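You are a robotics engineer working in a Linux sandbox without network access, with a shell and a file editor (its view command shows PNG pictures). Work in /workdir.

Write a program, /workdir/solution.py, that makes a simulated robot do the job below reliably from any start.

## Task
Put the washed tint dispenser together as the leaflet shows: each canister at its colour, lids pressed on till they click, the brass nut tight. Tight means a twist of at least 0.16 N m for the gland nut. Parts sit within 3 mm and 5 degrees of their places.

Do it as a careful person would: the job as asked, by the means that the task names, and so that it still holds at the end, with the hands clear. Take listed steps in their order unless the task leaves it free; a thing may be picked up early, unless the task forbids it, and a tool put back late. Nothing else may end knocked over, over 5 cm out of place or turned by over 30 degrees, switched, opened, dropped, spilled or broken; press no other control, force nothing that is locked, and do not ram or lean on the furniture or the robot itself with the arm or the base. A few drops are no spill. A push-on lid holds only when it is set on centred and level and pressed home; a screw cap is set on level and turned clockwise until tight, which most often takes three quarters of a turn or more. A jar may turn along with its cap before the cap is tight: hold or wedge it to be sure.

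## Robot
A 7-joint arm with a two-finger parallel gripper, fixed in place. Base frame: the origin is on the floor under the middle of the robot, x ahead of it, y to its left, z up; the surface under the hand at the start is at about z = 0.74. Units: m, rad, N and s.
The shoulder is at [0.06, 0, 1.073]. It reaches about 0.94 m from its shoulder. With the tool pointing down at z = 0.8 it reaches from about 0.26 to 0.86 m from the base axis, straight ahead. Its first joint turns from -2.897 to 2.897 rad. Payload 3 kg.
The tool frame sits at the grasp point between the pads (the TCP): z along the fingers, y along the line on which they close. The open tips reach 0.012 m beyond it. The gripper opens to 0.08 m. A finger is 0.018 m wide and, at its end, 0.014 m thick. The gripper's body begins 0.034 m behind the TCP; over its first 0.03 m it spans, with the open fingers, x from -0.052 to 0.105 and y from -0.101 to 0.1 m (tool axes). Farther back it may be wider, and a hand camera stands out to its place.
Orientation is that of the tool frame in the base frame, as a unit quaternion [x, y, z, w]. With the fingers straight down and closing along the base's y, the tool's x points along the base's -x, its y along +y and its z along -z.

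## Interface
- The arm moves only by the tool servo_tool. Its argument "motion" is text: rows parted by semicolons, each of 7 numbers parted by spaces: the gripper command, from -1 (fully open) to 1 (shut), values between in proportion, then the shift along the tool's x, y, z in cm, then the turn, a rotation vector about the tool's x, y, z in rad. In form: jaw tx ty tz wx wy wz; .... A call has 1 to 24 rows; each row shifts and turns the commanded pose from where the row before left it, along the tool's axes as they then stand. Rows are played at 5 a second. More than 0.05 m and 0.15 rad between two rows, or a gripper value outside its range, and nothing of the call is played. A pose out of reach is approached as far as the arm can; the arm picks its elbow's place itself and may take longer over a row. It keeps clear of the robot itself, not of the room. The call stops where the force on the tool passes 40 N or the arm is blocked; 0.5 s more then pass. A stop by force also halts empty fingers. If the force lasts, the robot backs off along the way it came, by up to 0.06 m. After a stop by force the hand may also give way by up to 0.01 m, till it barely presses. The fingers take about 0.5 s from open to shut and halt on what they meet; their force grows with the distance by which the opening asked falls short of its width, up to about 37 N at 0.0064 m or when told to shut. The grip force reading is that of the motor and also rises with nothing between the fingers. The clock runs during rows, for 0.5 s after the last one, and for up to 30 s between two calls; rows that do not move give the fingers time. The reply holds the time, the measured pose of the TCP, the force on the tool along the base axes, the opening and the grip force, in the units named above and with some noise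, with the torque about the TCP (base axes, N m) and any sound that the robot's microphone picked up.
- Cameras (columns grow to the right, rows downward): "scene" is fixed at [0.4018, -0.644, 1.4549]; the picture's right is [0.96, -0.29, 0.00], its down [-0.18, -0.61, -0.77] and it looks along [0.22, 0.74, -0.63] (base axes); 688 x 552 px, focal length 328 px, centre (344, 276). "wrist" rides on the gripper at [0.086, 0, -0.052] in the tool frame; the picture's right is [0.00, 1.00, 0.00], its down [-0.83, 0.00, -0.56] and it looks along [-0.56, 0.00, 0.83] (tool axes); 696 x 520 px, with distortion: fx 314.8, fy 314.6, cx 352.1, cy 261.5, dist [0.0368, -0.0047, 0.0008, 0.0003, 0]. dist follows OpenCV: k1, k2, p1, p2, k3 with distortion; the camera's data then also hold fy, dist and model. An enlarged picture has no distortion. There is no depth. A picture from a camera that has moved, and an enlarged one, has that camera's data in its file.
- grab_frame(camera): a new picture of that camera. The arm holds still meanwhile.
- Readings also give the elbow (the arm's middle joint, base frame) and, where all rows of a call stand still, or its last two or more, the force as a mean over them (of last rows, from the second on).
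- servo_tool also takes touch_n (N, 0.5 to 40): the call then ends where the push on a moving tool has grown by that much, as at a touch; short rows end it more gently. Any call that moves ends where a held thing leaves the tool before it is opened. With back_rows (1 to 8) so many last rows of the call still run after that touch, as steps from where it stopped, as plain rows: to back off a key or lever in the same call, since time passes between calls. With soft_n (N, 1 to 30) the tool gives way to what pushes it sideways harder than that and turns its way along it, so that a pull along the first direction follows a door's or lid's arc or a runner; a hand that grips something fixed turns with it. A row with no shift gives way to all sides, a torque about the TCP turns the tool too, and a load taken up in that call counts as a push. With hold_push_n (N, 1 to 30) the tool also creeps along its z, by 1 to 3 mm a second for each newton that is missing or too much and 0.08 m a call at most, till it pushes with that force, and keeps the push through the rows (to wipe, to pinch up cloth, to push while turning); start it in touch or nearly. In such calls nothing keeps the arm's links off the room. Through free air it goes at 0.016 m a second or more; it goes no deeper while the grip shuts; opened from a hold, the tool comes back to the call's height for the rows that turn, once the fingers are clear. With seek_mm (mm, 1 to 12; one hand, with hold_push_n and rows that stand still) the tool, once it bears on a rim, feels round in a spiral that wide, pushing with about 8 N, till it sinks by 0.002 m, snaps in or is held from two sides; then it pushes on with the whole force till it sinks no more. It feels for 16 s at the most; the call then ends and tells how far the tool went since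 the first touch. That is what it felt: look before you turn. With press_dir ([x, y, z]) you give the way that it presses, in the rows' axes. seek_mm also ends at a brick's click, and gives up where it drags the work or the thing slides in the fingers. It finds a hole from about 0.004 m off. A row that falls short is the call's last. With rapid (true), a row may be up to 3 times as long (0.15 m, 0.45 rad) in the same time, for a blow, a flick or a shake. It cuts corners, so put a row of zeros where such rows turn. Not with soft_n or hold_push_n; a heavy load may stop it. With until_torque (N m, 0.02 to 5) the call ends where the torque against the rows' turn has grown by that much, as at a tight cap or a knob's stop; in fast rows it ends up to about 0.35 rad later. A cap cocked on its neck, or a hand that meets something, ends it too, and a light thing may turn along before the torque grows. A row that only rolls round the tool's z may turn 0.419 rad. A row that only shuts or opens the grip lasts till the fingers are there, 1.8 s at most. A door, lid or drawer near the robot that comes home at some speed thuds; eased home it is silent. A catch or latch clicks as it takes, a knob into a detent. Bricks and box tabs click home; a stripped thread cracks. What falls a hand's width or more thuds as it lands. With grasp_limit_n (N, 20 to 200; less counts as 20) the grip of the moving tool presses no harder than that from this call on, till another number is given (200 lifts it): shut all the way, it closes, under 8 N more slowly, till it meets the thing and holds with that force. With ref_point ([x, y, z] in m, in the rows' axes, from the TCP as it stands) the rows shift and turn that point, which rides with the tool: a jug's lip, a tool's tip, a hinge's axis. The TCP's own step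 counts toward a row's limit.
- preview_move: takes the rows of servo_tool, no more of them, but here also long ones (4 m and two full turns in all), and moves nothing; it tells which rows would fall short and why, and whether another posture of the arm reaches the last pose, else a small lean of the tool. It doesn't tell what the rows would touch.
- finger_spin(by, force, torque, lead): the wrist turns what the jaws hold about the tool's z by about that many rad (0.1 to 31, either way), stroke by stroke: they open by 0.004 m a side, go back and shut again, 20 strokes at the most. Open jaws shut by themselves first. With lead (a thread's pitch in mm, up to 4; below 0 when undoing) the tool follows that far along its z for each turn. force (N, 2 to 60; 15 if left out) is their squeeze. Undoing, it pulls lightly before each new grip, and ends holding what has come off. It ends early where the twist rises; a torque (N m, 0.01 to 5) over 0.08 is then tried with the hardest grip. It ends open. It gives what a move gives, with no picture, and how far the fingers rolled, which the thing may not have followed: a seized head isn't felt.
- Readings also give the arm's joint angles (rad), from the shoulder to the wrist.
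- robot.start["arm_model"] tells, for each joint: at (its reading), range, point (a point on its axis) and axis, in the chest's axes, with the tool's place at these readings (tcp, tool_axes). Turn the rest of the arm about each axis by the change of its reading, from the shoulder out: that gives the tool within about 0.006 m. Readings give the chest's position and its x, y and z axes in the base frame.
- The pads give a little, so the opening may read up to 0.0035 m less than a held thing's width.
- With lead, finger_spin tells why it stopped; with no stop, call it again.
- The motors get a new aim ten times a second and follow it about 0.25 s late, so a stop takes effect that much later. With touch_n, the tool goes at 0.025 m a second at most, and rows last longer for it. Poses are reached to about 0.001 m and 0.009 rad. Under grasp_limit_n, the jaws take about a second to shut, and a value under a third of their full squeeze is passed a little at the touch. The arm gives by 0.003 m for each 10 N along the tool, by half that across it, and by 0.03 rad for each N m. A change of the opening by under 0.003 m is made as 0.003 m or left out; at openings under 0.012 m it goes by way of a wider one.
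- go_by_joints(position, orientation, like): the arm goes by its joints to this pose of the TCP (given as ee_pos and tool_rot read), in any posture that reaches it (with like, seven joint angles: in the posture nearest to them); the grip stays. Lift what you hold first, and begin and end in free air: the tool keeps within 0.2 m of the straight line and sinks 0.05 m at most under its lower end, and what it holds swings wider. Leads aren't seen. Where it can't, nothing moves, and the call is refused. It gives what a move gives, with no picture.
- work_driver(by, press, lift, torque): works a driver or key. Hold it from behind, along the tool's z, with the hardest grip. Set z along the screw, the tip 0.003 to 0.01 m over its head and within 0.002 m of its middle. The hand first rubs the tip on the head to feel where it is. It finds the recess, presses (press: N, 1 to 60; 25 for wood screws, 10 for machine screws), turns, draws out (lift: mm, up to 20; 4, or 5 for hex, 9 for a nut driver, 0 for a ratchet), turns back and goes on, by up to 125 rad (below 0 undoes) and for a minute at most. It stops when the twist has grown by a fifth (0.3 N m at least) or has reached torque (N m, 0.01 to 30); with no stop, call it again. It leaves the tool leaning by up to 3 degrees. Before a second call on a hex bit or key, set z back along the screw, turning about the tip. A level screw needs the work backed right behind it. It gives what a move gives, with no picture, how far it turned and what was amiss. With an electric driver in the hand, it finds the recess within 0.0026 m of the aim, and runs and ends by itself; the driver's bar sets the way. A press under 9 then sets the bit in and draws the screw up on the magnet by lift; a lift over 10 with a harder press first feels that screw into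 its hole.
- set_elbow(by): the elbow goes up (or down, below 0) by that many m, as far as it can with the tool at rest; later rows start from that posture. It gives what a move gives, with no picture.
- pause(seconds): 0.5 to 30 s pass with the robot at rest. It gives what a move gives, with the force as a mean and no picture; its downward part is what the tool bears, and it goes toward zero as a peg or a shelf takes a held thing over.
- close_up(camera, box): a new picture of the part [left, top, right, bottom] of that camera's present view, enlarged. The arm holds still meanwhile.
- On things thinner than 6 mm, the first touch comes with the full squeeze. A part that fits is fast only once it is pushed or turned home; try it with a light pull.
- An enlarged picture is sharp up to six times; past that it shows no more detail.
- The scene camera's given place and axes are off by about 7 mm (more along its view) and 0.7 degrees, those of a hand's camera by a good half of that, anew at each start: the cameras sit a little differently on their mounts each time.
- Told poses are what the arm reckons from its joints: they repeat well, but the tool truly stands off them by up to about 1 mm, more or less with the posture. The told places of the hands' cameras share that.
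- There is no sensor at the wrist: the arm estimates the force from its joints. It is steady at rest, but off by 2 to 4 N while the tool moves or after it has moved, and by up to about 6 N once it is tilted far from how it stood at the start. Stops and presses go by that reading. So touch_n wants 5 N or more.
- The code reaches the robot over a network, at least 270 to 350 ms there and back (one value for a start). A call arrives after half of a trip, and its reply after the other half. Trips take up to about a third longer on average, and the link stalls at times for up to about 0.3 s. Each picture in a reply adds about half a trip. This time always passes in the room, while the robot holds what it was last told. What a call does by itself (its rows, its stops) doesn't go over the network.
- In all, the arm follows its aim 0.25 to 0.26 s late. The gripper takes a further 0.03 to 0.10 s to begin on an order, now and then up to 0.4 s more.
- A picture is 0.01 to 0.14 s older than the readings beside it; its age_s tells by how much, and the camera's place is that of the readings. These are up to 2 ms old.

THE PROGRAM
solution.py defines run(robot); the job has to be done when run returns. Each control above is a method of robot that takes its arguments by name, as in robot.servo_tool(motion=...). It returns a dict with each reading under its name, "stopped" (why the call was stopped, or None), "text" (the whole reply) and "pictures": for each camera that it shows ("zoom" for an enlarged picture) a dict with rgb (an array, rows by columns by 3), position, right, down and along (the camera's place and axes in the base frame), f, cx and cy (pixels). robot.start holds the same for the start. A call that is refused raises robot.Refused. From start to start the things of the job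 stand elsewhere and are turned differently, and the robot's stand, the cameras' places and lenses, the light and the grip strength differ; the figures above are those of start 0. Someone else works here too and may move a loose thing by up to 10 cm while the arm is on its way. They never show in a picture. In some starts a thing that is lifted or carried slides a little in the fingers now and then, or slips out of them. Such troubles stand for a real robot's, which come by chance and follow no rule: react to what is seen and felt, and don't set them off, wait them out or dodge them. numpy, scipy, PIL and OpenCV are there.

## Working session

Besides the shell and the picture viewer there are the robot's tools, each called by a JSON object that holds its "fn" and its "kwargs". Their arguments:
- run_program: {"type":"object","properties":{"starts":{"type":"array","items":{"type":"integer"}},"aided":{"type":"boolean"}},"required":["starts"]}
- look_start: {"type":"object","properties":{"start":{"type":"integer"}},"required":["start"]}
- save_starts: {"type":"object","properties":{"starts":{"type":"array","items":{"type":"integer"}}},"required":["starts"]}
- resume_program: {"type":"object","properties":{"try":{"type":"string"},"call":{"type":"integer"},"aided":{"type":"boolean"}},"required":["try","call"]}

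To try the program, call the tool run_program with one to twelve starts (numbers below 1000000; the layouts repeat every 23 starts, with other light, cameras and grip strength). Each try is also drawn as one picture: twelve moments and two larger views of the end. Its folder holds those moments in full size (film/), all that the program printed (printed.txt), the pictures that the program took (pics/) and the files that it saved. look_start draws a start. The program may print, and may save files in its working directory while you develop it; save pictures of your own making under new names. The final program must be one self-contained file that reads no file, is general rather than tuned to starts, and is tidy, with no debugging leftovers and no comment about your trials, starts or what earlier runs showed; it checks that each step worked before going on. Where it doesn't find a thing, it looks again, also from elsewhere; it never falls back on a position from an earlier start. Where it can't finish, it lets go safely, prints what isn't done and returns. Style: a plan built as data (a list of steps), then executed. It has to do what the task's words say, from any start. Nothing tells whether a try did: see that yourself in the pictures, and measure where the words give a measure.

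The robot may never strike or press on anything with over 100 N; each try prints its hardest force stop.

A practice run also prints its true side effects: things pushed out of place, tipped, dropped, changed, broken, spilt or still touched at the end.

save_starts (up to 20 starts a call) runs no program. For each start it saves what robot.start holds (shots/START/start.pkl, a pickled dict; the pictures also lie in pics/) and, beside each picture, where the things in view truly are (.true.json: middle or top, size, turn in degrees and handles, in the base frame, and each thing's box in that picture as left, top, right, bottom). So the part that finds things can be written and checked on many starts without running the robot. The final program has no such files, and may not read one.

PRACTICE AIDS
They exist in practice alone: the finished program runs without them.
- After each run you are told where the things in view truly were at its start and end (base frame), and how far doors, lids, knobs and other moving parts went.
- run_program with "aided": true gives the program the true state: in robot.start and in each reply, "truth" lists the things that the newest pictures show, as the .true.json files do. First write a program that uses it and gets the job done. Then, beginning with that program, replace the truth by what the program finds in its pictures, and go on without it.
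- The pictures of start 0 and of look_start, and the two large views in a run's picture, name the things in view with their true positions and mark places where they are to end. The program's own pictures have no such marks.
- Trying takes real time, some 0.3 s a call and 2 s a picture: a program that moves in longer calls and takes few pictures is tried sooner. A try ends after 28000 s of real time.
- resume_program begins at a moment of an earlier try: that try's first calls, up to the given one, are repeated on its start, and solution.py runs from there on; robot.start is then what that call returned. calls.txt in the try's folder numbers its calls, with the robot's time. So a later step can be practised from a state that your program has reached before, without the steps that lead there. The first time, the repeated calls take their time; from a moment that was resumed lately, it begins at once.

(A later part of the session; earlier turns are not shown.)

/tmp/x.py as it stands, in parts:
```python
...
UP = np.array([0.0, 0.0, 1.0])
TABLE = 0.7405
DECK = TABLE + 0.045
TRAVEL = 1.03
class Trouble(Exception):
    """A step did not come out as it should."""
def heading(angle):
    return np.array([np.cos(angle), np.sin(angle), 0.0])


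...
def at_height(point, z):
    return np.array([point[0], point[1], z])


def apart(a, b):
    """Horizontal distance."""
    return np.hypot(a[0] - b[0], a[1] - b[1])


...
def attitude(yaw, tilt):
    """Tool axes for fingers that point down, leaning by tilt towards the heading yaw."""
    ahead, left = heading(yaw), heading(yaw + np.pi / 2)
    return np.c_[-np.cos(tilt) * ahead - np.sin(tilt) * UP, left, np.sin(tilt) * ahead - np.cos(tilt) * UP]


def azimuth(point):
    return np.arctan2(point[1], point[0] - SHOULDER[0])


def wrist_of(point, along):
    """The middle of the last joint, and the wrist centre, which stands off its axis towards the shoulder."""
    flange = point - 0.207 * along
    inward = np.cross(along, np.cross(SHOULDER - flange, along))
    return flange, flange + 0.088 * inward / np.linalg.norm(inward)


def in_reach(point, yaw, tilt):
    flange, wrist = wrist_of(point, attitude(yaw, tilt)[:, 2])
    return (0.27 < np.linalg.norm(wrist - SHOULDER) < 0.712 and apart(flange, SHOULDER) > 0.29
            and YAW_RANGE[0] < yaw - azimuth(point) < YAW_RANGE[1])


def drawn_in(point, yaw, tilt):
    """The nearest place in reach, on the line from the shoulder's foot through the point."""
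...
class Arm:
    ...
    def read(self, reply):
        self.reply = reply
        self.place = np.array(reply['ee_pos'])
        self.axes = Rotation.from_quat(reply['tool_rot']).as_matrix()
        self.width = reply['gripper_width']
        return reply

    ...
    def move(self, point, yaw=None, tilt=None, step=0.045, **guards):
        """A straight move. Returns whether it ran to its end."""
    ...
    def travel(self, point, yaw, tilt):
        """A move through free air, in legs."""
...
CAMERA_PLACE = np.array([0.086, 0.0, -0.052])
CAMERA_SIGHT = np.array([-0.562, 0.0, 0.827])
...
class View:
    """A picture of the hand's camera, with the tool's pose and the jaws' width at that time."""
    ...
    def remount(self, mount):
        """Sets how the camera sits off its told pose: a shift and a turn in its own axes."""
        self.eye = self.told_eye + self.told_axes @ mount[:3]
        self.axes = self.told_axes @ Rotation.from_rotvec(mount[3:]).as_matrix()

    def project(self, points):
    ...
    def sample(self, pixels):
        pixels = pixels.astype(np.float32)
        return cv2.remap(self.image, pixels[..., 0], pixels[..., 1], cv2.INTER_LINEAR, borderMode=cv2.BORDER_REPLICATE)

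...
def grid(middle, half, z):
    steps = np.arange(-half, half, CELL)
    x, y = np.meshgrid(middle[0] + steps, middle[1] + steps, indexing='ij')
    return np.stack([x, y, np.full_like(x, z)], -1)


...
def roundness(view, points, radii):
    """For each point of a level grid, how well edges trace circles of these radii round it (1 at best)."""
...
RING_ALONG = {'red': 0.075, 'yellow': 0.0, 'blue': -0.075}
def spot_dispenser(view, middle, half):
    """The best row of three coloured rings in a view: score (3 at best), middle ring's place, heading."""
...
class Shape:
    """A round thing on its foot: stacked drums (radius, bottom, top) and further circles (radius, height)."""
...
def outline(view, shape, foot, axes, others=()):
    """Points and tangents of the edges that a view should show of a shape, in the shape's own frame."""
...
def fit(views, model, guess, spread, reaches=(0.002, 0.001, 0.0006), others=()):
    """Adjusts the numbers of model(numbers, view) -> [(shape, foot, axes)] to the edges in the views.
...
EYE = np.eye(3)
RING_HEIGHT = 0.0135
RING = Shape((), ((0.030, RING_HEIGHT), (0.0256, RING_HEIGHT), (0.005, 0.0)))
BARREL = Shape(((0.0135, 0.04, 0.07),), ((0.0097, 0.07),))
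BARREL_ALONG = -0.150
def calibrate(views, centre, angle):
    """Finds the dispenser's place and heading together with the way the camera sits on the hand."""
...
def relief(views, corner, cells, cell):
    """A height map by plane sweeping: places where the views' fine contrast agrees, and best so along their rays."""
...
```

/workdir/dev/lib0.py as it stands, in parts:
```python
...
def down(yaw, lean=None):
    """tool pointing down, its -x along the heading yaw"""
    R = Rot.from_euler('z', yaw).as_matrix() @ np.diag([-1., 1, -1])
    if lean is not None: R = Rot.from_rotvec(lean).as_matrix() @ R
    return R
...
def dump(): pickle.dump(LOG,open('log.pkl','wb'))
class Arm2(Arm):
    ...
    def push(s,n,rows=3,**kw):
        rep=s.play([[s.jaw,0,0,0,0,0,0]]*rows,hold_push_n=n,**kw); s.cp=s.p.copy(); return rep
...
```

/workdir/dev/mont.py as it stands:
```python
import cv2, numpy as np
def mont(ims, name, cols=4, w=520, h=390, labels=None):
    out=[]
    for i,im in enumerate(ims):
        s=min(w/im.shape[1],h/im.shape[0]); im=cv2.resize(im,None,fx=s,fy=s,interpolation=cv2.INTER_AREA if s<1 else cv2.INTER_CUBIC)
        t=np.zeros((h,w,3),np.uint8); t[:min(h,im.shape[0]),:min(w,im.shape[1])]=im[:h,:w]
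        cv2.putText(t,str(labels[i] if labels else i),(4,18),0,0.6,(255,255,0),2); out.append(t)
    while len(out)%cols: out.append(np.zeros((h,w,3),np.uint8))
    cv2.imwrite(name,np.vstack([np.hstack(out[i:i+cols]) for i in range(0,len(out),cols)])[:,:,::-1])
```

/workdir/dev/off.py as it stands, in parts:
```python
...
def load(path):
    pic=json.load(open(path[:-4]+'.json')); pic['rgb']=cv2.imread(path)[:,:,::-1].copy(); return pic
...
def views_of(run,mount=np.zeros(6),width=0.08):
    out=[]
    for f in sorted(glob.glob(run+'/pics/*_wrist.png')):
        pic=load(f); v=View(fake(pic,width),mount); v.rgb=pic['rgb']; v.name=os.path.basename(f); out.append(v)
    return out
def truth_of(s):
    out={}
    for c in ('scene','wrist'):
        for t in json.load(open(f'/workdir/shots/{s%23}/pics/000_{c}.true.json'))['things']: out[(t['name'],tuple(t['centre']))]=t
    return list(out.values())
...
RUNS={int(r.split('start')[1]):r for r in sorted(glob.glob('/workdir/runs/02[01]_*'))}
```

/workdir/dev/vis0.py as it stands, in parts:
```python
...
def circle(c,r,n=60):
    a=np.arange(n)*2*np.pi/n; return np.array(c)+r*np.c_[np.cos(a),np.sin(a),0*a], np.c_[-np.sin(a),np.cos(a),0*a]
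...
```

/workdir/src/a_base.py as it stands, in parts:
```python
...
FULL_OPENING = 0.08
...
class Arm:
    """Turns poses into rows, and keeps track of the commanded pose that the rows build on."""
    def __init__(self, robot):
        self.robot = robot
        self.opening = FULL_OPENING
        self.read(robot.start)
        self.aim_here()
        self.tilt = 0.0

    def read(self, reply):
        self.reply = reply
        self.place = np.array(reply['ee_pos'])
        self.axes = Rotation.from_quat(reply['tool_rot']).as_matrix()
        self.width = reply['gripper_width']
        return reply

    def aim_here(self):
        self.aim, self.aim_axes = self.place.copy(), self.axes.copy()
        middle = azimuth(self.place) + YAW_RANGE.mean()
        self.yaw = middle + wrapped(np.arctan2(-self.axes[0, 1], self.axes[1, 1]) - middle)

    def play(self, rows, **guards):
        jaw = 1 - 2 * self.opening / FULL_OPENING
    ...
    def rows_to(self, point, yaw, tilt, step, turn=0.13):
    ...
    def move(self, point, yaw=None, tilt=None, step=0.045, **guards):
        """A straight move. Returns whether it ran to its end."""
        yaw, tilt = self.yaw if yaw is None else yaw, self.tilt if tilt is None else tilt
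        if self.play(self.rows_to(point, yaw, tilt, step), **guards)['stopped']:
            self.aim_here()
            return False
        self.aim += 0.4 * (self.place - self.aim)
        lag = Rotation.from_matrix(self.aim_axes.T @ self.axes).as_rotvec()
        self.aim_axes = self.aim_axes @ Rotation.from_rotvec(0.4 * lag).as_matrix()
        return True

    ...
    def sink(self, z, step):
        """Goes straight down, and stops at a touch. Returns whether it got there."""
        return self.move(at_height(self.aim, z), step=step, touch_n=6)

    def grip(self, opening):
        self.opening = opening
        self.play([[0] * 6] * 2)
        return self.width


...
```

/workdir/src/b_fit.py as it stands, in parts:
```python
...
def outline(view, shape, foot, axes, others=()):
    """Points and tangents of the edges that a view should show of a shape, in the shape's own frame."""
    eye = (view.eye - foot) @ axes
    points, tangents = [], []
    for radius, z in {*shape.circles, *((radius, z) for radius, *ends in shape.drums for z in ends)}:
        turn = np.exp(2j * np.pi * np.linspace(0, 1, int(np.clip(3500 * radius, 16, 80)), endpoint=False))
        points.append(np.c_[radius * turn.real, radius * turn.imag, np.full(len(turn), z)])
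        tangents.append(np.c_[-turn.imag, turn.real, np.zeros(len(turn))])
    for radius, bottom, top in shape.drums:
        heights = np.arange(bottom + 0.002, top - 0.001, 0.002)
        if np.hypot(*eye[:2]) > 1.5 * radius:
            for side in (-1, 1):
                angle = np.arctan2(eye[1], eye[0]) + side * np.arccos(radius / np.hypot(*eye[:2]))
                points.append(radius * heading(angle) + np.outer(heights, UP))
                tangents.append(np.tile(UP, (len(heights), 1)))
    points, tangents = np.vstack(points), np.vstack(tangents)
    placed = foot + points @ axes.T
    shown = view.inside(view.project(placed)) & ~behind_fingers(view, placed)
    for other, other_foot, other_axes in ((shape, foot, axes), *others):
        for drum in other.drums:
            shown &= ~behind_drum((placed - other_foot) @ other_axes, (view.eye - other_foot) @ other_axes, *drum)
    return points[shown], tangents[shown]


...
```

View /workdir/pics/c.png

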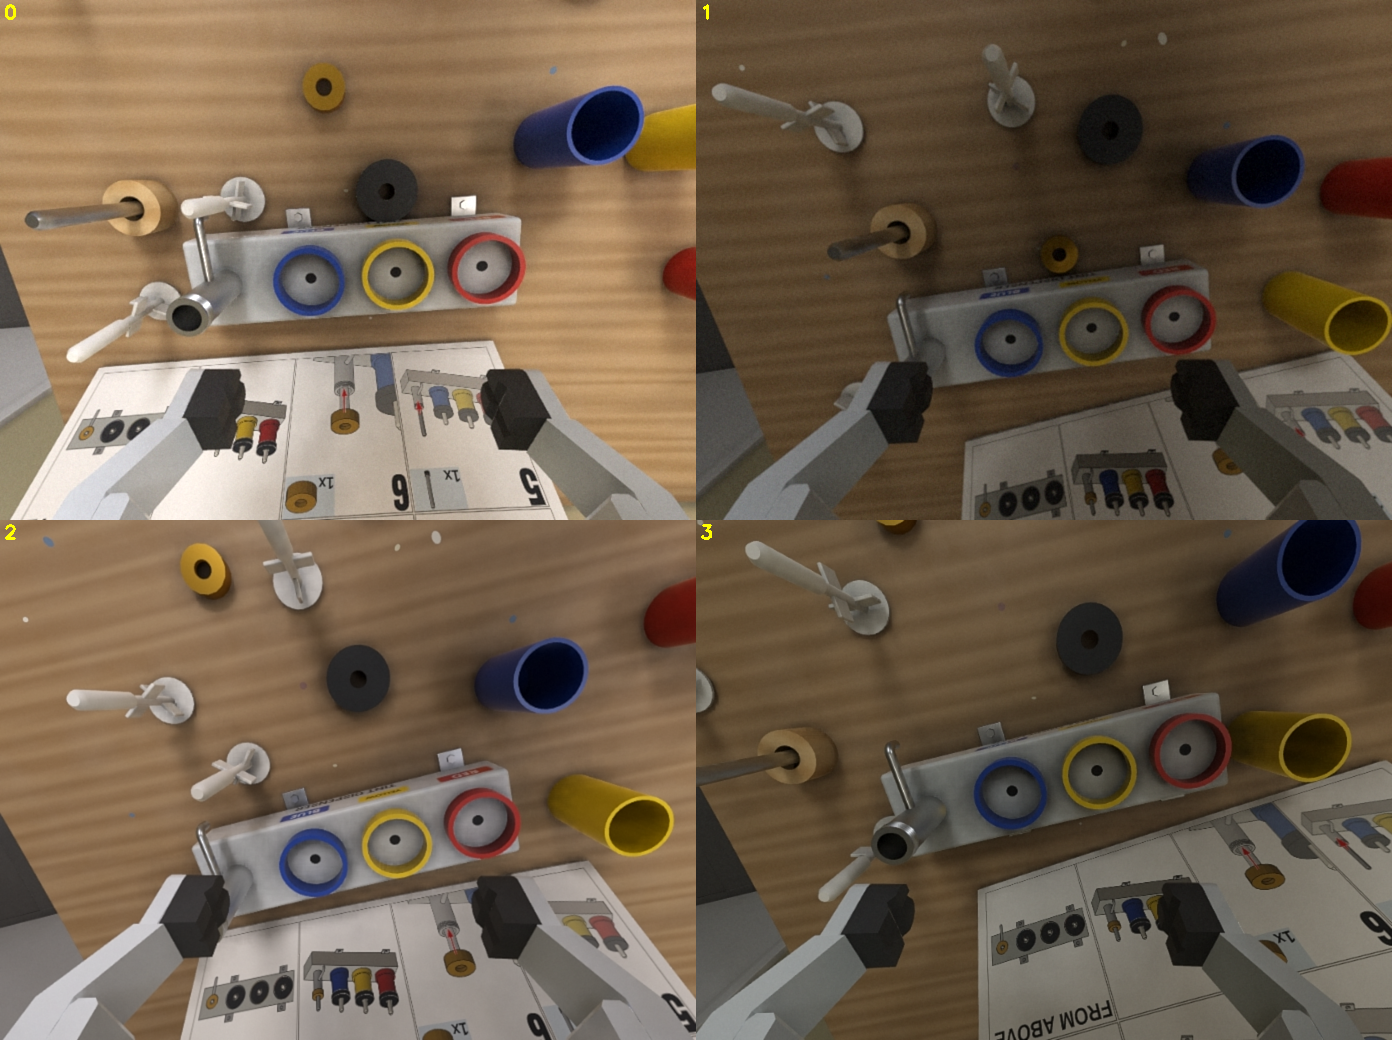

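```bash
cd /workdir; cat > src/d_parts.py <<'E'


# ---------------------------------------------------------------- the parts

@dataclass(frozen=True)
class Kind:
    name: str
    shape: Shape
    grips: tuple    # heights of the grasp point over the foot, the best first
    width: float    # width at the grasp point
    mark: tuple     # a level face that shows from above: height over the table, radii, radius of its plain colour
    tint: tuple     # that face's red and blue against the deck's grey, and how far off they may be
    proof: float    # share of its outline that a picture has to show
    guide: Shape    # what it goes into or onto, standing on the deck
    mouth: float    # height of its foot over the deck where it begins to go in
    rest: float     # that height when it is in place
    stand: Shape = None

    @property
    def height(self):
        return max(z for *_, z in self.shape.drums + self.shape.circles)

    @property
    def floor(self):
        """Height of its foot before it is taken."""
        return TABLE + (0.005 if self.stand else 0.0)


CANISTER = Shape(((0.025, 0.0, 0.075),), ((0.022, 0.075),))
PADDLE = Shape(((0.021, 0.0, 0.003), (0.004, 0.046, 0.060), (0.0061, 0.060, 0.104)), ((0.0038, 0.108),))
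LID = Shape(((0.0285, 0.0, 0.013),), ((0.0077, 0.013),))
PLUNGER = Shape(((0.009, 0.0, 0.014), (0.006, 0.014, 0.108)), ((0.004, 0.112),))
HOLDER = Shape(((0.024, 0.0, 0.030),), ((0.0106, 0.030),))
NUT = Shape(((0.0178, 0.0, 0.014),), ((0.007, 0.014),))
CANISTER_TINTS = {'red': (0.40, -0.05, 0.22), 'yellow': (0.05, -0.50, 0.22), 'blue': (-0.09, 0.26, 0.16)}
KINDS = {kind.name: kind for kind in (
    *(Kind(f'{colour} canister', CANISTER, (0.062, 0.070), 0.050, (0.075, (0.025, 0.022), 0.0235), tint, 0.4, RING, 0.014, 0.0)
      for colour, tint in CANISTER_TINTS.items()),
    Kind('paddle', PADDLE, (0.092, 0.101), 0.0122, (0.003, (0.021,), 0.015), (-0.02, 0.02, 0.07), 0.5, CANISTER, 0.075, 0.005),
    Kind('lid', LID, (0.016,), 0.0565, (0.013, (0.0285, 0.0077), 0.018), (-0.03, 0.04, 0.07), 0.6, CANISTER, 0.113, 0.067),
    Kind('plunger', PLUNGER, (0.096, 0.104), 0.012, (0.030, (0.024, 0.0106), 0.017), (0.06, -0.13, 0.08), 0.55, BARREL, 0.070, 0.0, HOLDER),
    Kind('nut', NUT, (0.0165,), 0.035, (0.014, (0.0178, 0.007), 0.0125), (0.10, -0.48, 0.22), 0.55, BARREL, 0.112, 0.066))}


@dataclass(eq=False)
class Part:
    kind: Kind
    foot: np.ndarray
    seat: str = None
    doubt: int = 0

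    def pieces(self):
        stand = [(self.kind.stand, at_height(self.foot, TABLE), EYE)] if self.kind.stand and not self.seat else []
        return [(self.kind.shape, self.foot, EYE), *stand]

    def columns(self):
        """Upright columns (middle, radius, top) that hold it all."""
        blades = [(self.foot, 0.019, self.foot[2] + 0.046)] if self.kind.shape is PADDLE else []
        tip = (self.foot, 0.005, self.foot[2] + self.kind.height)
        return [*blades, tip, *((foot, radius, foot[2] + top) for shape, foot, _ in self.pieces() for radius, _, top in shape.drums)]


@dataclass
class Hold:
    """How a part sits in the fingers."""
    kind: Kind
    offset: np.ndarray    # from the grasp point to the part's foot: ahead, to the left and up when the part is upright
    tilt: float           # the tool's tilt at which the part is upright

    def pose(self, tool, tool_axes):
        axes = tool_axes @ attitude(0, self.tilt).T
        return self.kind.shape, tool + axes @ self.offset, axes

    def refitted(self, view, spread, reaches=(0.002, 0.001, 0.0006)):
        """The hold as a view shows it, and the share of the outline that was met."""
        def hold(numbers):
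            return Hold(self.kind, numbers[:3], numbers[3])

        numbers, share = fit([view], lambda numbers, _: [hold(numbers).pose(view.tool, view.tool_axes)],
                             [*self.offset, self.tilt], spread, reaches)
        return hold(numbers), share


# ---------------------------------------------------------------- room for the hand

MAP_CELL = 0.002
MAP_CELLS = 560
MARGINS = np.arange(9) * MAP_CELL


def box_skin(low, high, spacing=0.005):
    """Points on the faces of a box."""
    axes = [np.linspace(a, b, int(abs(b - a) / spacing) + 2) for a, b in zip(low, high)]
    points = np.stack(np.meshgrid(*axes), -1).reshape(-1, 3)
    return points[((points == low) | (points == high)).any(1)]


def hand_points(opening):
    """The skin of the hand and its camera in the tool frame."""
    boxes = [((-0.019, -0.098, -0.04), (0.019, 0.098, -0.0345)), ((-0.052, -0.017, -0.08), (-0.029, 0.017, -0.045)),
             ((0.086, -0.016, -0.06), (0.102, 0.016, -0.049)), ((0.07, -0.016, -0.08), (0.11, 0.016, -0.061), 0.008),
             ((-0.022, -0.104, -0.09), (0.022, 0.104, -0.046), 0.012)]
    for side in (-1, 1):
        boxes += [((-0.009, side * opening / 2, 0.0), (0.009, side * (opening / 2 + 0.015), 0.012)),
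                  ((-0.0105, side * opening / 2, -0.016), (0.0105, side * (opening / 2 + 0.020), -0.008)),
                  ((-0.0105, side * opening / 2, -0.026), (0.0105, side * (opening / 2 + 0.026), -0.018))]
    neck = [0.05 * heading(angle) - back * UP for back in (0.1, 0.13, 0.16) for angle in np.arange(0, 2 * np.pi, 0.2)]
    return np.vstack([*(box_skin(*box) for box in boxes), neck])


WRIST_BALL = np.array([0.07 * (np.sin(low) * heading(angle) - np.cos(low) * UP)
                       for low in (0.15, 0.4, 0.7, 1.0, 1.3) for angle in np.arange(0, 2 * np.pi, 0.25)])


class Room:
    """A height map that tells how much room the hand has."""

    def __init__(self, heights, corner):
        self.corner = corner
        self.grown = np.dstack([cv2.dilate(heights, cv2.getStructuringElement(cv2.MORPH_ELLIPSE, (2 * k + 1,) * 2))
                                for k in range(len(MARGINS))])

    def gap(self, skin, point, yaw, tilt):
        """The least gap between hand and anything else at a pose, up to the widest margin; below 0 if out of the question."""
        if not in_reach(point, yaw, tilt):
            return -1.0
        axes = attitude(yaw, tilt)
        points = np.vstack([point + skin @ axes.T, wrist_of(point, axes[:, 2])[1] + WRIST_BALL])
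        if points[:, 2].min() < TABLE + 0.002:
            return -1.0
        i, j = np.rint((points[:, :2] - self.corner) / MAP_CELL).astype(int).clip(0, MAP_CELLS - 1).T
        near = points[:, 2] < self.grown[i, j, -1] + MARGINS[-1]
        return np.hypot(MARGINS, (points[near, 2:] - self.grown[i[near], j[near]]).clip(0)).min(initial=MARGINS[-1])
E
cat > src/e_bench.py <<'E'


# ---------------------------------------------------------------- what is known of the table

SEATS = {**RING_ALONG, 'barrel': BARREL_ALONG}
DECK_ALONG, DECK_HALF_WIDTH = (-0.182, 0.108), 0.04
CLOSE_VIEWS = ((-1.2, 0.0, 0.96), (0.0, 0.35, 0.97), (0.0, -0.35, 0.97), (1.2, 0.0, 0.96))    # turn, tilt, height
SURVEY = ([(along, 0.27, 0.0, -0.2) for along in np.linspace(-0.25, 0.3, 4)]                    # along, out, turn, tilt
          + [(along, 0.09, 0.0, -0.1) for along in np.linspace(0.36, -0.3, 7)]
          + [(along, -0.03, np.pi, -0.45) for along in np.linspace(-0.28, 0.38, 6)])


class Bench:
    """The dispenser, the parts and the other things on the table, as the hand's camera finds them."""

    def __init__(self, arm):
        self.arm, self.mount = arm, np.zeros(6)
        self.parts, self.fixed = [], []
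        self.origin = self.angle = self.grey = self.corner = self.clutter = None

    def spot(self, along, out=0.0, z=DECK):
        """A place by its distance along the row of rings and out in front of it."""
        return at_height(self.origin + along * heading(self.angle) + out * heading(self.angle + np.pi / 2), z)

    def along_and_out(self, point):
        return (point - self.origin) @ heading(self.angle), (point - self.origin) @ heading(self.angle + np.pi / 2)

    def look(self):
        return View(self.arm.read(self.arm.robot.grab_frame(camera='wrist')), self.mount)

    def look_from(self, point, turn, tilt):
        self.arm.travel(point, azimuth(point) + turn, tilt)
        return self.look()

    def look_at(self, point, turn, tilt, z):
        yaw = azimuth(point) + turn
        eye, sight = attitude(yaw, tilt) @ CAMERA_PLACE, attitude(yaw, tilt) @ CAMERA_SIGHT
        self.arm.travel(point - eye + sight * (z + eye[2] - point[2]) / sight[2], yaw, tilt)
        return self.look()

    def find_dispenser(self):
        for way in (None, 0.0, 0.7, -0.7, 1.3, -1.3):
            view = View(self.arm.robot.start, self.mount) if way is None else self.look_from(0.42 * heading(way) + 1.12 * UP, 0, 0)
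            _, centre, _ = spot_dispenser(view, (0.55, 0.1), 0.6)
            view = self.look_at(centre, 0, -0.1, 1.06)
            score, self.origin, self.angle = spot_dispenser(view, centre, 0.2)
            if score > 2:
                return view
        raise Trouble('the dispenser was not found')

    def survey(self):
        """Finds the dispenser, calibrates the camera on it, and maps the parts and whatever else stands about."""
        views = [self.find_dispenser()]
        views += [self.look_at(self.spot(-0.04), *pose) for pose in CLOSE_VIEWS]
        self.arm.move(drawn_in(at_height(self.arm.aim, TRAVEL), self.arm.yaw, self.arm.tilt))
        views += [self.look_from(self.spot(along, out, 1.07), turn, tilt) for along, out, turn, tilt in SURVEY]
        self.digest(views)

    def digest(self, views):
        for _ in range(2):
            numbers, share = calibrate(views, self.origin, self.angle)
            self.origin, self.angle, self.mount = numbers[:3], numbers[3], numbers[4:]
            for view in views:
                view.remount(self.mount)
        if share < 0.4:
            raise Trouble('the dispenser does not look as it should')
        plain = np.array([[self.spot(along, out) for along in (-0.125, -0.115) for out in (-0.025, -0.01, 0.01, 0.025)]])
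        self.grey = np.median(np.vstack([np.log(view.sample(view.project(plain)))[0] for view in views[:5]]), 0)
        self.fixed = [(self.spot(along), 0.030, DECK + RING_HEIGHT) for along in RING_ALONG.values()]
        self.fixed += [(self.spot(BARREL_ALONG, out), 0.0045, DECK + 0.035) for out in np.arange(0.015, 0.065, 0.003)]
        self.fixed += [(self.spot(BARREL_ALONG), 0.0135, DECK + 0.07)]
        sighted = [part for view in views for part in self.notice(view)]
        self.corner = self.origin[:2] - MAP_CELL * MAP_CELLS / 2
        heights = relief(views, self.corner, MAP_CELLS, MAP_CELL)
        known = self.height_map([*self.fixed, *(column for part in sighted for column in part.columns())])
        heights[(heights < TABLE + 0.008) | (heights < cv2.dilate(known, np.ones((11, 11))) + 0.02)] = 0
        _, patch, sizes, _ = cv2.connectedComponentsWithStats(cv2.dilate(np.uint8(heights > 0), np.ones((3, 3))))
        self.clutter = heights * (sizes[patch, cv2.CC_STAT_AREA] > 30)

    def height_map(self, columns):
        """The deck and these columns as heights over the table's plan."""
        def cell(point):
            return tuple(np.int32(np.rint(16 * (point[:2] - self.corner) / MAP_CELL))[::-1])

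        heights = np.zeros((MAP_CELLS, MAP_CELLS), np.float32)
        corners = [self.spot(along, side * DECK_HALF_WIDTH) for along, side in zip(np.repeat(DECK_ALONG, 2), (-1, 1, 1, -1))]
        cv2.fillPoly(heights, [np.array([cell(corner) for corner in corners])], DECK, shift=4)
        for middle, radius, top in sorted(columns, key=lambda column: column[2]):
            cv2.circle(heights, cell(middle), int(16 * radius / MAP_CELL), float(top), -1, shift=4)
        return heights

    def room(self, spot, without=None):
        """The room for a hand that works at a spot; what stands on that very spot is left out."""
        columns = [*self.fixed, *(column for part in self.parts if part is not without for column in part.columns())]
        heights = self.height_map([column for column in columns if apart(column[0], spot) > 0.008])
        return Room(np.maximum(heights, self.clutter), self.corner)

    def screens(self, spot):
        """The known things that may hide one that stands at a spot."""
        return [piece for part in self.parts if 0.02 < apart(part.foot, spot) < 0.15 for piece in part.pieces()]

    def locate(self, views, kind, near, reaches=(0.002, 0.001, 0.0006)):
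        """The place of a loose part near a point, and the share of its outline that was met."""
        numbers, share = fit(views, lambda numbers, _: Part(kind, at_height(numbers, kind.floor)).pieces(),
                             near[:2], (0.003, 0.003), reaches, self.screens(near))
        return at_height(numbers, kind.floor), share

    def notice(self, view):
        """Brings the list of loose parts up to date with a view. Returns the parts that it shows."""
        for part in self.parts:
            shown = outline(view, part.kind.shape, part.foot, EYE, self.screens(part.foot))[0]
            part.doubt += not part.seat and len(shown) > 60 and apart(part.foot, view.eye) < 0.16
        middle, maps, found = view.eye + 0.2 * view.axes[:, 2], {}, []
        for kind in KINDS.values():
            z, radii, plain = kind.mark
            points = grid(middle, 0.24, TABLE + z)
            score = maps[kind.mark] = maps[kind.mark] if kind.mark in maps else roundness(view, points, radii)[0]
            for near in points[(score > 0.3) & (score == cv2.dilate(score, np.ones((15, 15))))]:
                along, out = self.along_and_out(near)
                if DECK_ALONG[0] < along < DECK_ALONG[1] and abs(out) < DECK_HALF_WIDTH:
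                    continue
                face = near + plain * np.array([[heading(angle) for angle in np.arange(0, 2 * np.pi, 0.25)]])
                red, green, blue = np.median(np.log(view.sample(view.project(face)))[0], 0) - self.grey
                if np.hypot(red - green - kind.tint[0], blue - green - kind.tint[1]) < kind.tint[2]:
                    foot, share = self.locate([view], kind, near)
                    if share > kind.proof:
                        found.append((share, Part(kind, foot)))
        for _, part in sorted(found, key=lambda entry: entry[0]):
            self.parts = [other for other in self.parts if other.seat or apart(other.foot, part.foot) > 0.03] + [part]
        self.parts = [part for part in self.parts if part.doubt < 2]
        return [part for _, part in found if part in self.parts]
E
cat > dev/t7.py <<'E'
import pickle
NAMES={'red tint canister':'red canister','yellow tint canister':'yellow canister','blue tint canister':'blue canister','stirring paddle':'paddle','canister lid':'lid','pump plunger':'plunger','gland nut':'nut'}
ims=[]
for s,r in sorted(RUNS.items()):
    if len(sys.argv)>1 and str(s) not in sys.argv[1:]: continue
    V=views_of(r)[1:]; b=np.load(r+'/base.npy'); B=Bench(None); B.origin,B.angle=b[:3],b[3]; t=time.time(); B.digest(V)
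    T=[(NAMES[t['name']],np.array(t['centre'])) for t in truth_of(s) if t['name'] in NAMES]
    miss=[(n,c[:2]) for n,c in T if not any(p.kind.name==n and apart(p.foot,c)<0.004 for p in B.parts)]
    extra=[(p.kind.name,p.foot[:2]) for p in B.parts if not any(p.kind.name==n and apart(p.foot,c)<0.004 for n,c in T)]
    print(s,'%.0fs'%(time.time()-t),len(B.parts),'miss',miss,'extra',extra,flush=True)
E
cat src/*.py dev/off.py dev/t7.py > /tmp/x.py; python /tmp/x.py
```

```text
2 17s 11 miss [] extra []
3 16s 11 miss [] extra []
5 16s 11 miss [] extra []
6 15s 11 miss [] extra []
8 16s 11 miss [] extra []
10 16s 11 miss [] extra []
13 15s 11 miss [] extra []
15 15s 11 miss [] extra []
16 15s 11 miss [] extra []
17 15s 11 miss [] extra []
```

```bash
cd /workdir; grep -h -o "'heard': [^}]*" runs/*/printed.txt | sort | uniq -c; grep -h "seek" runs/*/printed.txt | cut -c1-330 | head; grep -h -B1 -A3 "hold_push\|push(" runs/013_start1/solution.py | tail -30; cut -c1-250 runs/013_start1/printed.txt | head -30
```

```text
      1 'heard': 'snap', 'stops so far': '1, the hardest at 40 N'
seek 39.9 [0.7132, -0.1878, 0.8485] F [3.9, -2.2, 5.8] T [-0.47, 0.1, -0.04] w 0.0498 35.6 None {'mean force': [0.89, 0.6, 5.58], 'the tool went since the first touch': [-0.0017, 0.0014, 0.0]}
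seek 86.2 [0.7168, -0.1853, 0.8781] F [-2.5, 1.6, 5.4] T [-0.28, 0.43, 0.03] w 0.0122 36.1 None {'mean force': [0.22, -0.49, 4.99], 'the tool went since the first touch': [0.0026, 0.0005, -0.0003]}
seek 119.4 [0.7139, -0.1894, 0.8685] F [0.6, 1.9, 1.0] T [-0.2, 0.06, -0.09] w 0.0561 35.6 stopped in row 3: it sank and bears again, or is held from two sides; the commanded pose is now the measured one {'mean force': [-0.18, 1.38, 5.39], 'the tool went since the first touch': [-0.0013, -0.0009, -0.006], 'stopped in row 3': 'it
seek 156.6 [0.7118, -0.2636, 0.9048] F [0.9, 1.2, -0.8] T [-0.09, 0.22, 0.21] w 0.0119 35.8 stopped in row 3: it sank and bears again, or is held from two sides; the commanded pose is now the measured one {'mean force': [0.39, 1.58, 4.22], 'the tool went since the first touch': [-0.0037, 0.0007, -0.0033], 'stopped in row 3': 'it
seek 190.4 [0.7151, -0.263, 0.8744] F [0.5, -0.1, -1.2] T [-0.09, 0.15, 0.02] w 0.034 36.5 stopped in row 3: it sank and bears again, or is held from two sides; the commanded pose is now the measured one {'mean force': [1.44, -0.14, 5.82], 'the tool went since the first touch': [-0.0001, 0.0, 0.0001], 'stopped in row 3': 'it san
        s.jaw=1-2*w/0.08; return s.play([[s.jaw,0,0,0,0,0,0]]*2,**kw)
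    def push(s,n,rows=3,**kw):
        rep=s.play([[s.jaw,0,0,0,0,0,0]]*rows,hold_push_n=n,**kw); s.cp=s.p.copy(); return rep
def say(tag,rep):
    std=('stopped','text','time','ee_pos','tool_rot','force','ft_torque','gripper_width','gripper_force','joint angles','elbow',"joints allow a turn about the tool's z of",'chest position','chest axes','truth','pictures','arm_model','stops so far')
    print(tag,rep['time'],rep['ee_pos'],'F',rep['force'],'T',rep['ft_torque'],'w',rep['gripper_width'],rep['gripper_force'],rep['stopped'],{k:v for k,v in rep.items() if k not in std})
grip 218.1 [0.7152, -0.2632, 0.869] F [0.4, 1.9, 1.7] T [-0.22, 0.15, -0.02] w 0.0353 35.9 None {'mean force': [0.53, 1.84, 0.86]}
turn 219.3 [0.715, -0.2632, 0.869] F [1.5, 0.9, -1.0] T [-0.15, 0.12, -0.13] w 0.0353 35.6 None {}
    {'name': 'gland nut', 'centre': [0.715, -0.262, 0.857], 'size': [0.036, 0.036, 0.014], 'yaw': 8.0, 'tilt': 0, 'foot_top_z': [0.85, 0.864]}
turn 221.2 [0.7149, -0.2631, 0.8689] F [-0.1, 0.4, 0.2] T [-0.07, 0.12, 0.0] w 0.0353 36.0 None {}
    {'name': 'gland nut', 'centre': [0.715, -0.262, 0.857], 'size': [0.036, 0.036, 0.014], 'yaw': -4.0, 'tilt': 0, 'foot_top_z': [0.85, 0.864]}
turn 223.0 [0.7148, -0.2629, 0.8688] F [-1.3, 1.8, -1.3] T [-0.11, -0.11, -0.02] w 0.0353 35.9 None {}
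    {'name': 'gland nut', 'centre': [0.715, -0.262, 0.857], 'size': [0.036, 0.036, 0.014], 'yaw': -15.0, 'tilt': 0, 'foot_top_z': [0.85, 0.864]}
turn 224.7 [0.7148, -0.2626, 0.8687] F [-0.8, 1.6, -1.8] T [-0.22, -0.06, 0.07] w 0.0353 36.0 None {}
    {'name': 'gland nut', 'centre': [0.715, -0.262, 0.857], 'size': [0.036, 0.036, 0.014], 'yaw': -26.0, 'tilt': 0, 'foot_top_z': [0.85, 0.864]}
turn 226.5 [0.7148, -0.2624, 0.8686] F [0.5, 0.4, -0.6] T [0.08, 0.05, 0.05] w 0.0353 35.2 None {}
    {'name': 'gland nut', 'centre': [0.715, -0.262, 0.857], 'size': [0.036, 0.036, 0.014], 'yaw': -38.0, 'tilt': 0, 'foot_top_z': [0.85, 0.864]}
turn 228.2 [0.7148, -0.2622, 0.8686] F [0.6, 3.9, -1.0] T [-0.14, 0.17, -0.08] w 0.0353 35.9 None {}
    {'name': 'gland nut', 'centre': [0.715, -0.262, 0.857], 'size': [0.036, 0.036, 0.014], 'yaw': -50.0, 'tilt': 0, 'foot_top_z': [0.85, 0.864]}
turn 230.0 [0.7148, -0.2621, 0.8685] F [0.2, 2.9, 0.3] T [-0.1, 0.08, -0.06] w 0.0353 36.0 None {}
    {'name': 'gland nut', 'centre': [0.715, -0.262, 0.857], 'size': [0.036, 0.036, 0.014], 'yaw': -61.0, 'tilt': 0, 'foot_top_z': [0.85, 0.864]}
turn 231.7 [0.7144, -0.262, 0.8685] F [0.7, 3.8, -0.4] T [-0.06, 0.15, 0.04] w 0.0353 36.2 None {}
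    {'name': 'gland nut', 'centre': [0.715, -0.262, 0.857], 'size': [0.036, 0.036, 0.014], 'yaw': -72.0, 'tilt': 0, 'foot_top_z': [0.85, 0.864]}
turn 233.5 [0.7145, -0.2619, 0.8685] F [-0.7, 3.5, -2.6] T [-0.19, 0.1, -0.05] w 0.0353 36.0 None {}
    {'name': 'gland nut', 'centre': [0.715, -0.262, 0.857], 'size': [0.036, 0.036, 0.014], 'yaw': -84.0, 'tilt': 0, 'foot_top_z': [0.85, 0.864]}
turn 235.3 [0.7146, -0.2617, 0.8684] F [1.3, 4.9, -0.7] T [-0.22, 0.1, 0.04] w 0.0353 36.0 None {}
    {'name': 'gland nut', 'centre': [0.715, -0.262, 0.857], 'size': [0.036, 0.036, 0.014], 'yaw': -95.0, 'tilt': 0, 'foot_top_z': [0.85, 0.864]}
turn 237.1 [0.7147, -0.2616, 0.8684] F [-1.4, 4.1, -1.9] T [-0.11, -0.18, 0.03] w 0.0353 36.0 None {}
    {'name': 'gland nut', 'centre': [0.715, -0.262, 0.857], 'size': [0.036, 0.036, 0.014], 'yaw': -107.0, 'tilt': 0, 'foot_top_z': [0.85, 0.864]}
turn 238.8 [0.7148, -0.2615, 0.8683] F [0.1, 3.5, -0.9] T [-0.07, 0.04, 0.11] w 0.0353 36.0 None {}
    {'name': 'gland nut', 'centre': [0.715, -0.262, 0.857], 'size': [0.036, 0.036, 0.014], 'yaw': -118.0, 'tilt': 0, 'foot_top_z': [0.85, 0.864]}
grip 247.7 [0.7153, -0.2627, 0.87] F [2.5, 0.3, 1.0] T [-0.2, -0.09, 0.15] w 0.0347 35.7 None {'mean force': [0.92, 0.89, 0.99]}
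turn 249.0 [0.7153, -0.2627, 0.8699] F [0.1, 1.4, -0.3] T [-0.22, -0.1, 0.0] w 0.0343 35.9 None {}
    {'name': 'gland nut', 'centre': [0.715, -0.262, 0.857], 'size': [0.036, 0.036, 0.014], 'yaw': -130.0, 'tilt': 0, 'foot_top_z': [0.85, 0.864]}
turn 250.7 [0.7152, -0.2626, 0.8699] F [0.1, 0.5, -0.4] T [-0.09, 0.0, 0.16] w 0.0343 36.1 None {}
    {'name': 'gland nut', 'centre': [0.715, -0.262, 0.857], 'size': [0.036, 0.036, 0.014], 'yaw': -141.0, 'tilt': 0, 'foot_top_z': [0.85, 0.864]}
```

```bash
cd /workdir; python - <<'E'
s=open('src/a_base.py').read()
s=s.replace('''        self.width = reply['gripper_width']
        return reply
''','''        self.width = reply['gripper_width']
        self.heard += str(reply.get('heard', ''))
        return reply
''')
s=s.replace('''        self.opening = FULL_OPENING
        self.read(robot.start)
        self.aim_here()
        self.tilt = 0.0
''','''        self.opening, self.heard = FULL_OPENING, ''
        self.read(robot.start)
        self.aim_here()
''')
s=s.replace('''self.axes[1, 1]) - middle)
''','''self.axes[1, 1]) - middle)
        self.tilt = np.arcsin(-self.axes[2, 0])
''')
s=s.replace('''        if self.play(self.rows_to(point, yaw, tilt, step), **guards)['stopped']:
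            self.aim_here()
            return False
''','''        if self.play(self.rows_to(point, yaw, tilt, step), **guards)['stopped']:
            self.aim_here()
            return False
''')
s=s.replace('''    def grip(self, opening):''','''    def push(self, force, twist=0.0, **guards):
        """Presses straight down with a force, meanwhile turning about the vertical."""
        rows = self.rows_to(self.aim, self.yaw + twist, self.tilt, 1, 0.08) + [[0] * 6] * 3
        self.play(rows, hold_push_n=force, press_dir=(-UP @ self.aim_axes).tolist(), **guards)
        self.aim_here()

    def grip(self, opening):''')
s=s.replace('''        self.width = reply['gripper_width']
        self.remount''','''        self.width, self.held = reply['gripper_width'], []
        self.remount''')
open('src/a_base.py','w').write(s)
s=open('src/b_fit.py').read()
s=s.replace("in ((shape, foot, axes), *others):","in ((shape, foot, axes), *view.held, *others):")
open('src/b_fit.py','w').write(s)
E
cat > src/f_job.py <<'E'


# ---------------------------------------------------------------- the work

TILTS = np.linspace(-0.8, 0.8, 17)
TURNS = np.radians(np.arange(-97.5, 190, 7.5))
CLEAR = 0.95            # height of the grasp point at which the hand is over all that stands on the deck
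CARRY = 0.915           # height of a carried part's foot
LEAST_GAP = 0.0015
NUT_GRASP = DECK + 0.0805
NUT_TIGHT = 0.060       # height of the tight nut over the deck
NUT_TORQUE = 0.25


def risk(gap):
    return np.exp(-gap / 0.003) if gap >= LEAST_GAP else np.inf


def best_yaw(room, skin, point, tilt, top):
    """The cost and yaw of the best way to stand over a point, and to rise from there to a height."""
    return min((risk(room.gap(skin, point, yaw, tilt)) + 0.01 * abs(yaw - azimuth(point) - 0.5)
                if in_reach(at_height(point, top), yaw, tilt) else np.inf, yaw) for yaw in azimuth(point) + TURNS)


@dataclass(frozen=True)
class Grip:
    cost: float
    height: float = 0.0
    opening: float = 0.0
    tilt: float = 0.0
    yaw: float = 0.0
    seat_yaw: float = 0.0


class Job:
    """The actions that the steps of the plan are made of. Each raises Trouble where it does not come out right."""

    def __init__(self, robot):
        self.arm = Arm(robot)
        self.bench = Bench(self.arm)
        self.part = self.grip = self.hold = self.target = None

    def choose_grip(self, part, seat):
        """The grip that leaves the hand most room, both where the part stands and at its seat."""
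        kind, best = part.kind, Grip(np.inf)
        here, there = self.bench.room(part.foot, part), self.bench.room(seat, part)
        ways = [(0.25 * tilt ** 2 * (1 + (tilt > 0)) + 0.1 * rank + 0.06 * (spare < 0.01), tilt, height, spare)
                for tilt in TILTS for rank, height in enumerate(kind.grips) for spare in (0.014, 0.008)]
        for cost, tilt, height, spare in sorted(ways):
            if cost < best.cost:
                top, skin = max(CLEAR, CARRY + height), hand_points(kind.width + spare)
                pick, yaw = best_yaw(here, skin, part.foot + height * UP, tilt, top)
                put, seat_yaw = best_yaw(there, hand_points(kind.width + 0.008), seat + (kind.rest + height) * UP, tilt, top)
                if cost + pick + put < best.cost:
                    best = Grip(cost + pick + put, height, kind.width + spare, tilt, yaw, seat_yaw)
        return best

    def loose(self, kind):
        return sorted((part for part in self.bench.parts if part.kind is kind and not part.seat),
                      key=lambda part: apart(part.foot, self.arm.place))

    def find(self, step):
        """Looks down on a part of the step's kind, and picks a grip for it."""
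        bench, kind = self.bench, KINDS[step.part]
        for _ in range(6):
            if not self.loose(kind):
                bench.search(kind)
            expected = self.loose(kind)[0]
            shown = bench.notice(bench.look_at(expected.foot, 0, -0.3, TRAVEL))
            for part in self.loose(kind):
                if part in shown and apart(part.foot, expected.foot) < 0.03:
                    self.part, self.grip = part, self.choose_grip(part, bench.spot(SEATS[step.seat]))
                    if self.grip.cost == np.inf:
                        raise Trouble('there is no room to take it')
                    return
            bench.parts = [part for part in bench.parts if part is not expected]
        raise Trouble('it was not found')

    def take(self, step):
        """Comes down on the part, looking on the way that it is still there, and shuts the fingers on it."""
        arm, bench, part, grip, kind = self.arm, self.bench, self.part, self.grip, self.part.kind
        arm.opening = grip.opening
        arm.travel(at_height(part.foot, TRAVEL), grip.yaw, grip.tilt)
        for z in (CLEAR, part.foot[2] + kind.height + 0.025):
            if not arm.move(at_height(part.foot, z), grip.yaw, grip.tilt, **({} if z == CLEAR else {'step': 0.005, 'touch_n': 6})):
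                raise Trouble('the hand touched something over it')
            foot, share = bench.locate([bench.look()], kind, part.foot)
            note('locate', share, foot - part.foot)
            if share < kind.proof - 0.1:
                raise Trouble('it is no longer where it was')
            part.foot = foot
        arm.move(part.foot + (kind.height + 0.018) * UP)
        if not arm.sink(part.foot[2] + grip.height, 0.003):
            raise Trouble('the hand touched something beside it')
        if abs(arm.grip(0) - kind.width) > 0.003:
            raise Trouble('the fingers did not close on it')
        tilt = np.arcsin(-arm.axes[2, 0])
        self.hold = Hold(kind, (part.foot - arm.place) @ arm.axes @ attitude(0, tilt).T, tilt)
        view = bench.look()
        wide, wide_share = self.hold.refitted(view, (0.002, 0.001, 0.002, 0.02))
        narrow, share = self.hold.refitted(view, (0.002, 0.002, 0.0002, 0.002))
        note('gripped', arm.width, self.hold, narrow, share, wide, wide_share)
        self.hold = narrow

    def watch_hold(self):
        """A view with the held part's place in it, which follows any slide in the fingers."""
        view = self.bench.look()
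        if abs(view.width - self.hold.kind.width) > 0.003:
            raise Trouble('it slipped out of the fingers')
        wide, wide_share = self.hold.refitted(view, (0.002, 0.001, 0.002, 0.02))
        narrow, share = self.hold.refitted(view, (0.002, 0.002, 0.0002, 0.002))
        note('watch', view.width, narrow, share, wide, wide_share)
        self.hold = wide if wide_share > share + 0.08 else narrow
        view.held = [self.hold.pose(view.tool, view.tool_axes)]
        return view

    def held_foot(self):
        return self.hold.pose(self.arm.place, self.arm.axes)[1]

    def over(self, point, yaw):
        """The grasp point at which the held part stands upright with its foot at a point."""
        return point - Rotation.from_rotvec(yaw * UP).apply(self.hold.offset)

    def carry(self, step):
        arm, bench = self.arm, self.bench
        seat, z = bench.spot(SEATS[step.seat]), max(CLEAR, CARRY + self.grip.height)
        if not arm.move(at_height(arm.aim, z), step=0.025):
            raise Trouble('it would not come up')
        self.watch_hold()
        if self.part.kind.stand:
            bench.fixed.append((self.part.foot, 0.024, TABLE + 0.03))
        bench.parts.remove(self.part)
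        along, out = bench.along_and_out(self.part.foot)
        if out < -0.02:
            arm.travel(bench.spot(along, 0, z), arm.yaw, self.hold.tilt)
        arm.travel(at_height(seat, z), self.grip.seat_yaw, self.hold.tilt)
        self.target = seat

    def line_up(self, step):
        """Looks at the held part and its seat together, and brings the one just over the other."""
        arm, kind, yaw, views = self.arm, self.hold.kind, self.grip.seat_yaw, []
        for rise in (0.035, 0.010):
            arm.move(self.over(self.target + (kind.mouth + rise) * UP, yaw), yaw, self.hold.tilt, step=0.02)
            views.append(self.watch_hold())
            before = self.target
            self.target, share = fit(views, lambda foot, _: [(kind.guide, foot, EYE)], at_height(self.target, DECK),
                                     (0.002, 0.002, 0.0005), others=self.bench.screens(self.target))
            note('target', share, self.target - before)
        for attempt in range(4):
            for rise in (0.006, 0.003):
                miss = self.target + (kind.mouth + rise) * UP - self.held_foot()
                arm.move(arm.aim + miss, yaw, self.hold.tilt)
            note('miss', self.target - self.held_foot())
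            if apart(self.target, self.held_foot()) < 0.0003:
                break

    def height_left(self, rest):
        return self.held_foot()[2] - self.target[2] - rest

    def lower(self, step):
        arm, kind = self.arm, self.hold.kind
        done = arm.sink(arm.place[2] - self.height_left(kind.rest) - 0.0015, 0.002)
        note('lower', done, self.height_left(kind.rest), self.target - self.held_foot(), arm.reply['force'])

    def work_in(self, step):
        """Twists the plunger to and fro under a light push till it is down."""
        for twist in (0.3, -0.6, 0.6, -0.6, 0.6, -0.6):
            if self.height_left(self.hold.kind.rest) < 0.0015:
                break
            self.arm.push(10, twist)
            note('twist', self.height_left(self.hold.kind.rest), self.arm.reply['stopped'])

    def engage(self, step):
        self.arm.push(9)
        note('engage', self.height_left(self.hold.kind.rest), self.arm.reply['stopped'])

    def release(self, step):
        arm, kind = self.arm, self.hold.kind
        if self.height_left(kind.rest) > 0.002:
            raise Trouble('it would not go in')
        arm.grip(kind.width + 0.008)
        self.part, self.hold = Part(kind, self.target + kind.rest * UP, step.seat), None
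        self.bench.parts.append(self.part)

    def press(self, step):
        """Presses the lid home with a fingertip on either side of the shaft."""
        arm, top = self.arm, self.part.foot + self.part.kind.height * UP
        corner = attitude(arm.yaw, arm.tilt) @ [0.009 * np.sign(round(arm.tilt, 1)), 0, 0.012]
        arm.move(at_height(arm.aim, top[2] + 0.02), step=0.02)
        arm.opening = 0.026
        arm.move(top - corner + 0.004 * UP, step=0.004)
        arm.sink(top[2] - corner[2] - 0.002, 0.002)
        for force in (18, 26, 34):
            if 'snap' not in arm.heard:
                arm.push(force)
                note('press', force, arm.heard, arm.place + corner - top, arm.reply['force'], arm.reply['stopped'])
        if 'snap' not in arm.heard:
            raise Trouble('it did not click')

    def screw(self, step):
        arm = self.arm
        arm.move(at_height(self.target, NUT_GRASP), step=0.004)
        for _ in range(4):
            arm.read(arm.robot.finger_spin(by=9, torque=NUT_TORQUE, lead=0.2))
            note('spin', arm.reply['stopped'], arm.reply.get('fingers rolled'), arm.place)
            if arm.reply['stopped']:
                break
        arm.aim_here()

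    def check(self, step):
        """Rises from the part, and sees that it sits at its place."""
        arm, part = self.arm, self.part
        arm.move(at_height(arm.aim, max(CLEAR - 0.02, part.foot[2] + part.kind.height + 0.03)), step=0.02)
        arm.grip(FULL_OPENING)
        foot, share = fit([self.bench.look()], lambda foot, _: [(part.kind.shape, foot, EYE)], part.foot, (0.002, 0.002, 0.004),
                          others=[*self.bench.screens(part.foot), (part.kind.guide, self.target, EYE)])
        note('check', share, foot - part.foot)
        arm.move(drawn_in(at_height(arm.aim, TRAVEL), arm.yaw, arm.tilt))


@dataclass(frozen=True)
class Step:
    part: str
    seat: str
    actions: tuple


FETCH = (Job.find, Job.take, Job.carry, Job.line_up, Job.lower)
PLAN = [
    *(Step(f'{colour} canister', colour, (*FETCH, Job.release, Job.check)) for colour in RING_ALONG),
    *(Step('paddle', colour, (*FETCH, Job.release, Job.check)) for colour in RING_ALONG),
    *(Step('lid', colour, (*FETCH, Job.release, Job.press, Job.check)) for colour in RING_ALONG),
    Step('plunger', 'barrel', (*FETCH, Job.work_in, Job.release, Job.check)),
    Step('nut', 'barrel', (*FETCH, Job.engage, Job.release, Job.screw, Job.check)),
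]


def run(robot):
    job = Job(robot)
    job.bench.survey()
    for step in PLAN:
        job.arm.heard = ''
        for attempt in range(3):
            try:
                for action in step.actions:
                    action(job, step)
                break
            except Trouble as trouble:
                print(f'{step.part} at {step.seat}: {trouble}')
                if job.hold or action not in (Job.find, Job.take):
                    return
                job.arm.grip(job.grip.opening)
                job.arm.move(drawn_in(at_height(job.arm.aim, TRAVEL), job.arm.yaw, job.arm.tilt))
E
cat > dev/hooks.py <<'E'


import pickle, traceback
LOG = open('log.txt', 'w'); REPLIES = []; STATE = []
def fmt(v):
    if isinstance(v, Hold): return '<%.1f %.1f %.1f t%.3f>' % (*(1000 * v.offset), v.tilt)
    if isinstance(v, np.ndarray): return '[' + ' '.join('%.1f' % (1000 * x) for x in v) + ']'
    if isinstance(v, float): return '%.3f' % v if abs(v) > 0.1 else '%.4f' % v
    return str(v)[:110]
def note(*a): LOG.write('%d ' % len(REPLIES) + ' '.join(fmt(v) for v in a) + '\n'); LOG.flush()
class Spy:
    def __init__(s, robot): s.r = robot; s.start = robot.start; s.Refused = robot.Refused
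    def __getattr__(s, name):
        def call(**kw):
            rep = getattr(s.r, name)(**kw)
            REPLIES.append((name, kw, {k: v for k, v in rep.items() if k not in ('pictures', 'text')}))
            if rep.get('heard'): note('HEARD', rep['heard'])
            return rep
        return call
def wrap(action):
    def inner(job, step):
        STATE.append((len(REPLIES), action.__name__, step.part, step.seat, pickle.dumps(dict(
            parts=[(p.kind.name, p.foot, p.seat) for p in job.bench.parts], target=job.target, grip=job.grip and job.grip.__dict__,
            hold=job.hold and (job.hold.offset, job.hold.tilt), part=job.part and job.part.foot))))
        if action.__name__ == 'find': note('=====', step.part, step.seat)
        JOB[:] = [job]
        out = action(job, step)
        if action.__name__ == 'find':
            g = job.grip; note('grip', job.part.foot, 'cost %.2f h%.3f o%.3f t%.1f' % (g.cost, g.height, g.opening, g.tilt), 'turn %.1f %.1f' % (g.yaw - azimuth(job.part.foot), g.seat_yaw - azimuth(job.bench.spot(SEATS[step.seat]))))
        return out
    inner.__name__ = action.__name__
    return inner
JOB = []; WRAPPED = {}
for st in PLAN:
    for a in st.actions: WRAPPED.setdefault(a, wrap(a))
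PLAN = [replace(st, actions=tuple(WRAPPED[a] for a in st.actions)) for st in PLAN]
for a, w in WRAPPED.items(): setattr(Job, a.__name__, w)
_run = run
def run(robot):
    try: _run(Spy(robot))
    except Exception: print(traceback.format_exc()[-900:])
    finally:
        b = JOB[0].bench if JOB else None
        pickle.dump(dict(replies=REPLIES, state=STATE, bench=b and dict(origin=b.origin, angle=b.angle, mount=b.mount, grey=b.grey, corner=b.corner, fixed=b.fixed, clutter=b.clutter.astype(np.float16))), open('log.pkl', 'wb'))
E
cat >> src/e_bench.py <<'E'

    def search(self, kind):
        """Goes over the table again till a loose part of this kind shows."""
        for along, out, turn, tilt in SURVEY:
            if any(part.kind is kind for part in self.notice(self.look_from(self.spot(along, out, 1.07), turn, tilt))):
                return
        raise Trouble('it was not found')
E
cat > build.sh <<'E'
#!/bin/sh
cd /workdir
if [ "$1" = final ]; then cat src/*.py | grep -v '^ *note(' > solution.py; else cat src/*.py dev/hooks.py > solution.py; fi
python -m py_compile solution.py && wc -l solution.py
E
chmod +x build.sh; ./build.sh
```

```text
1022 solution.py
```

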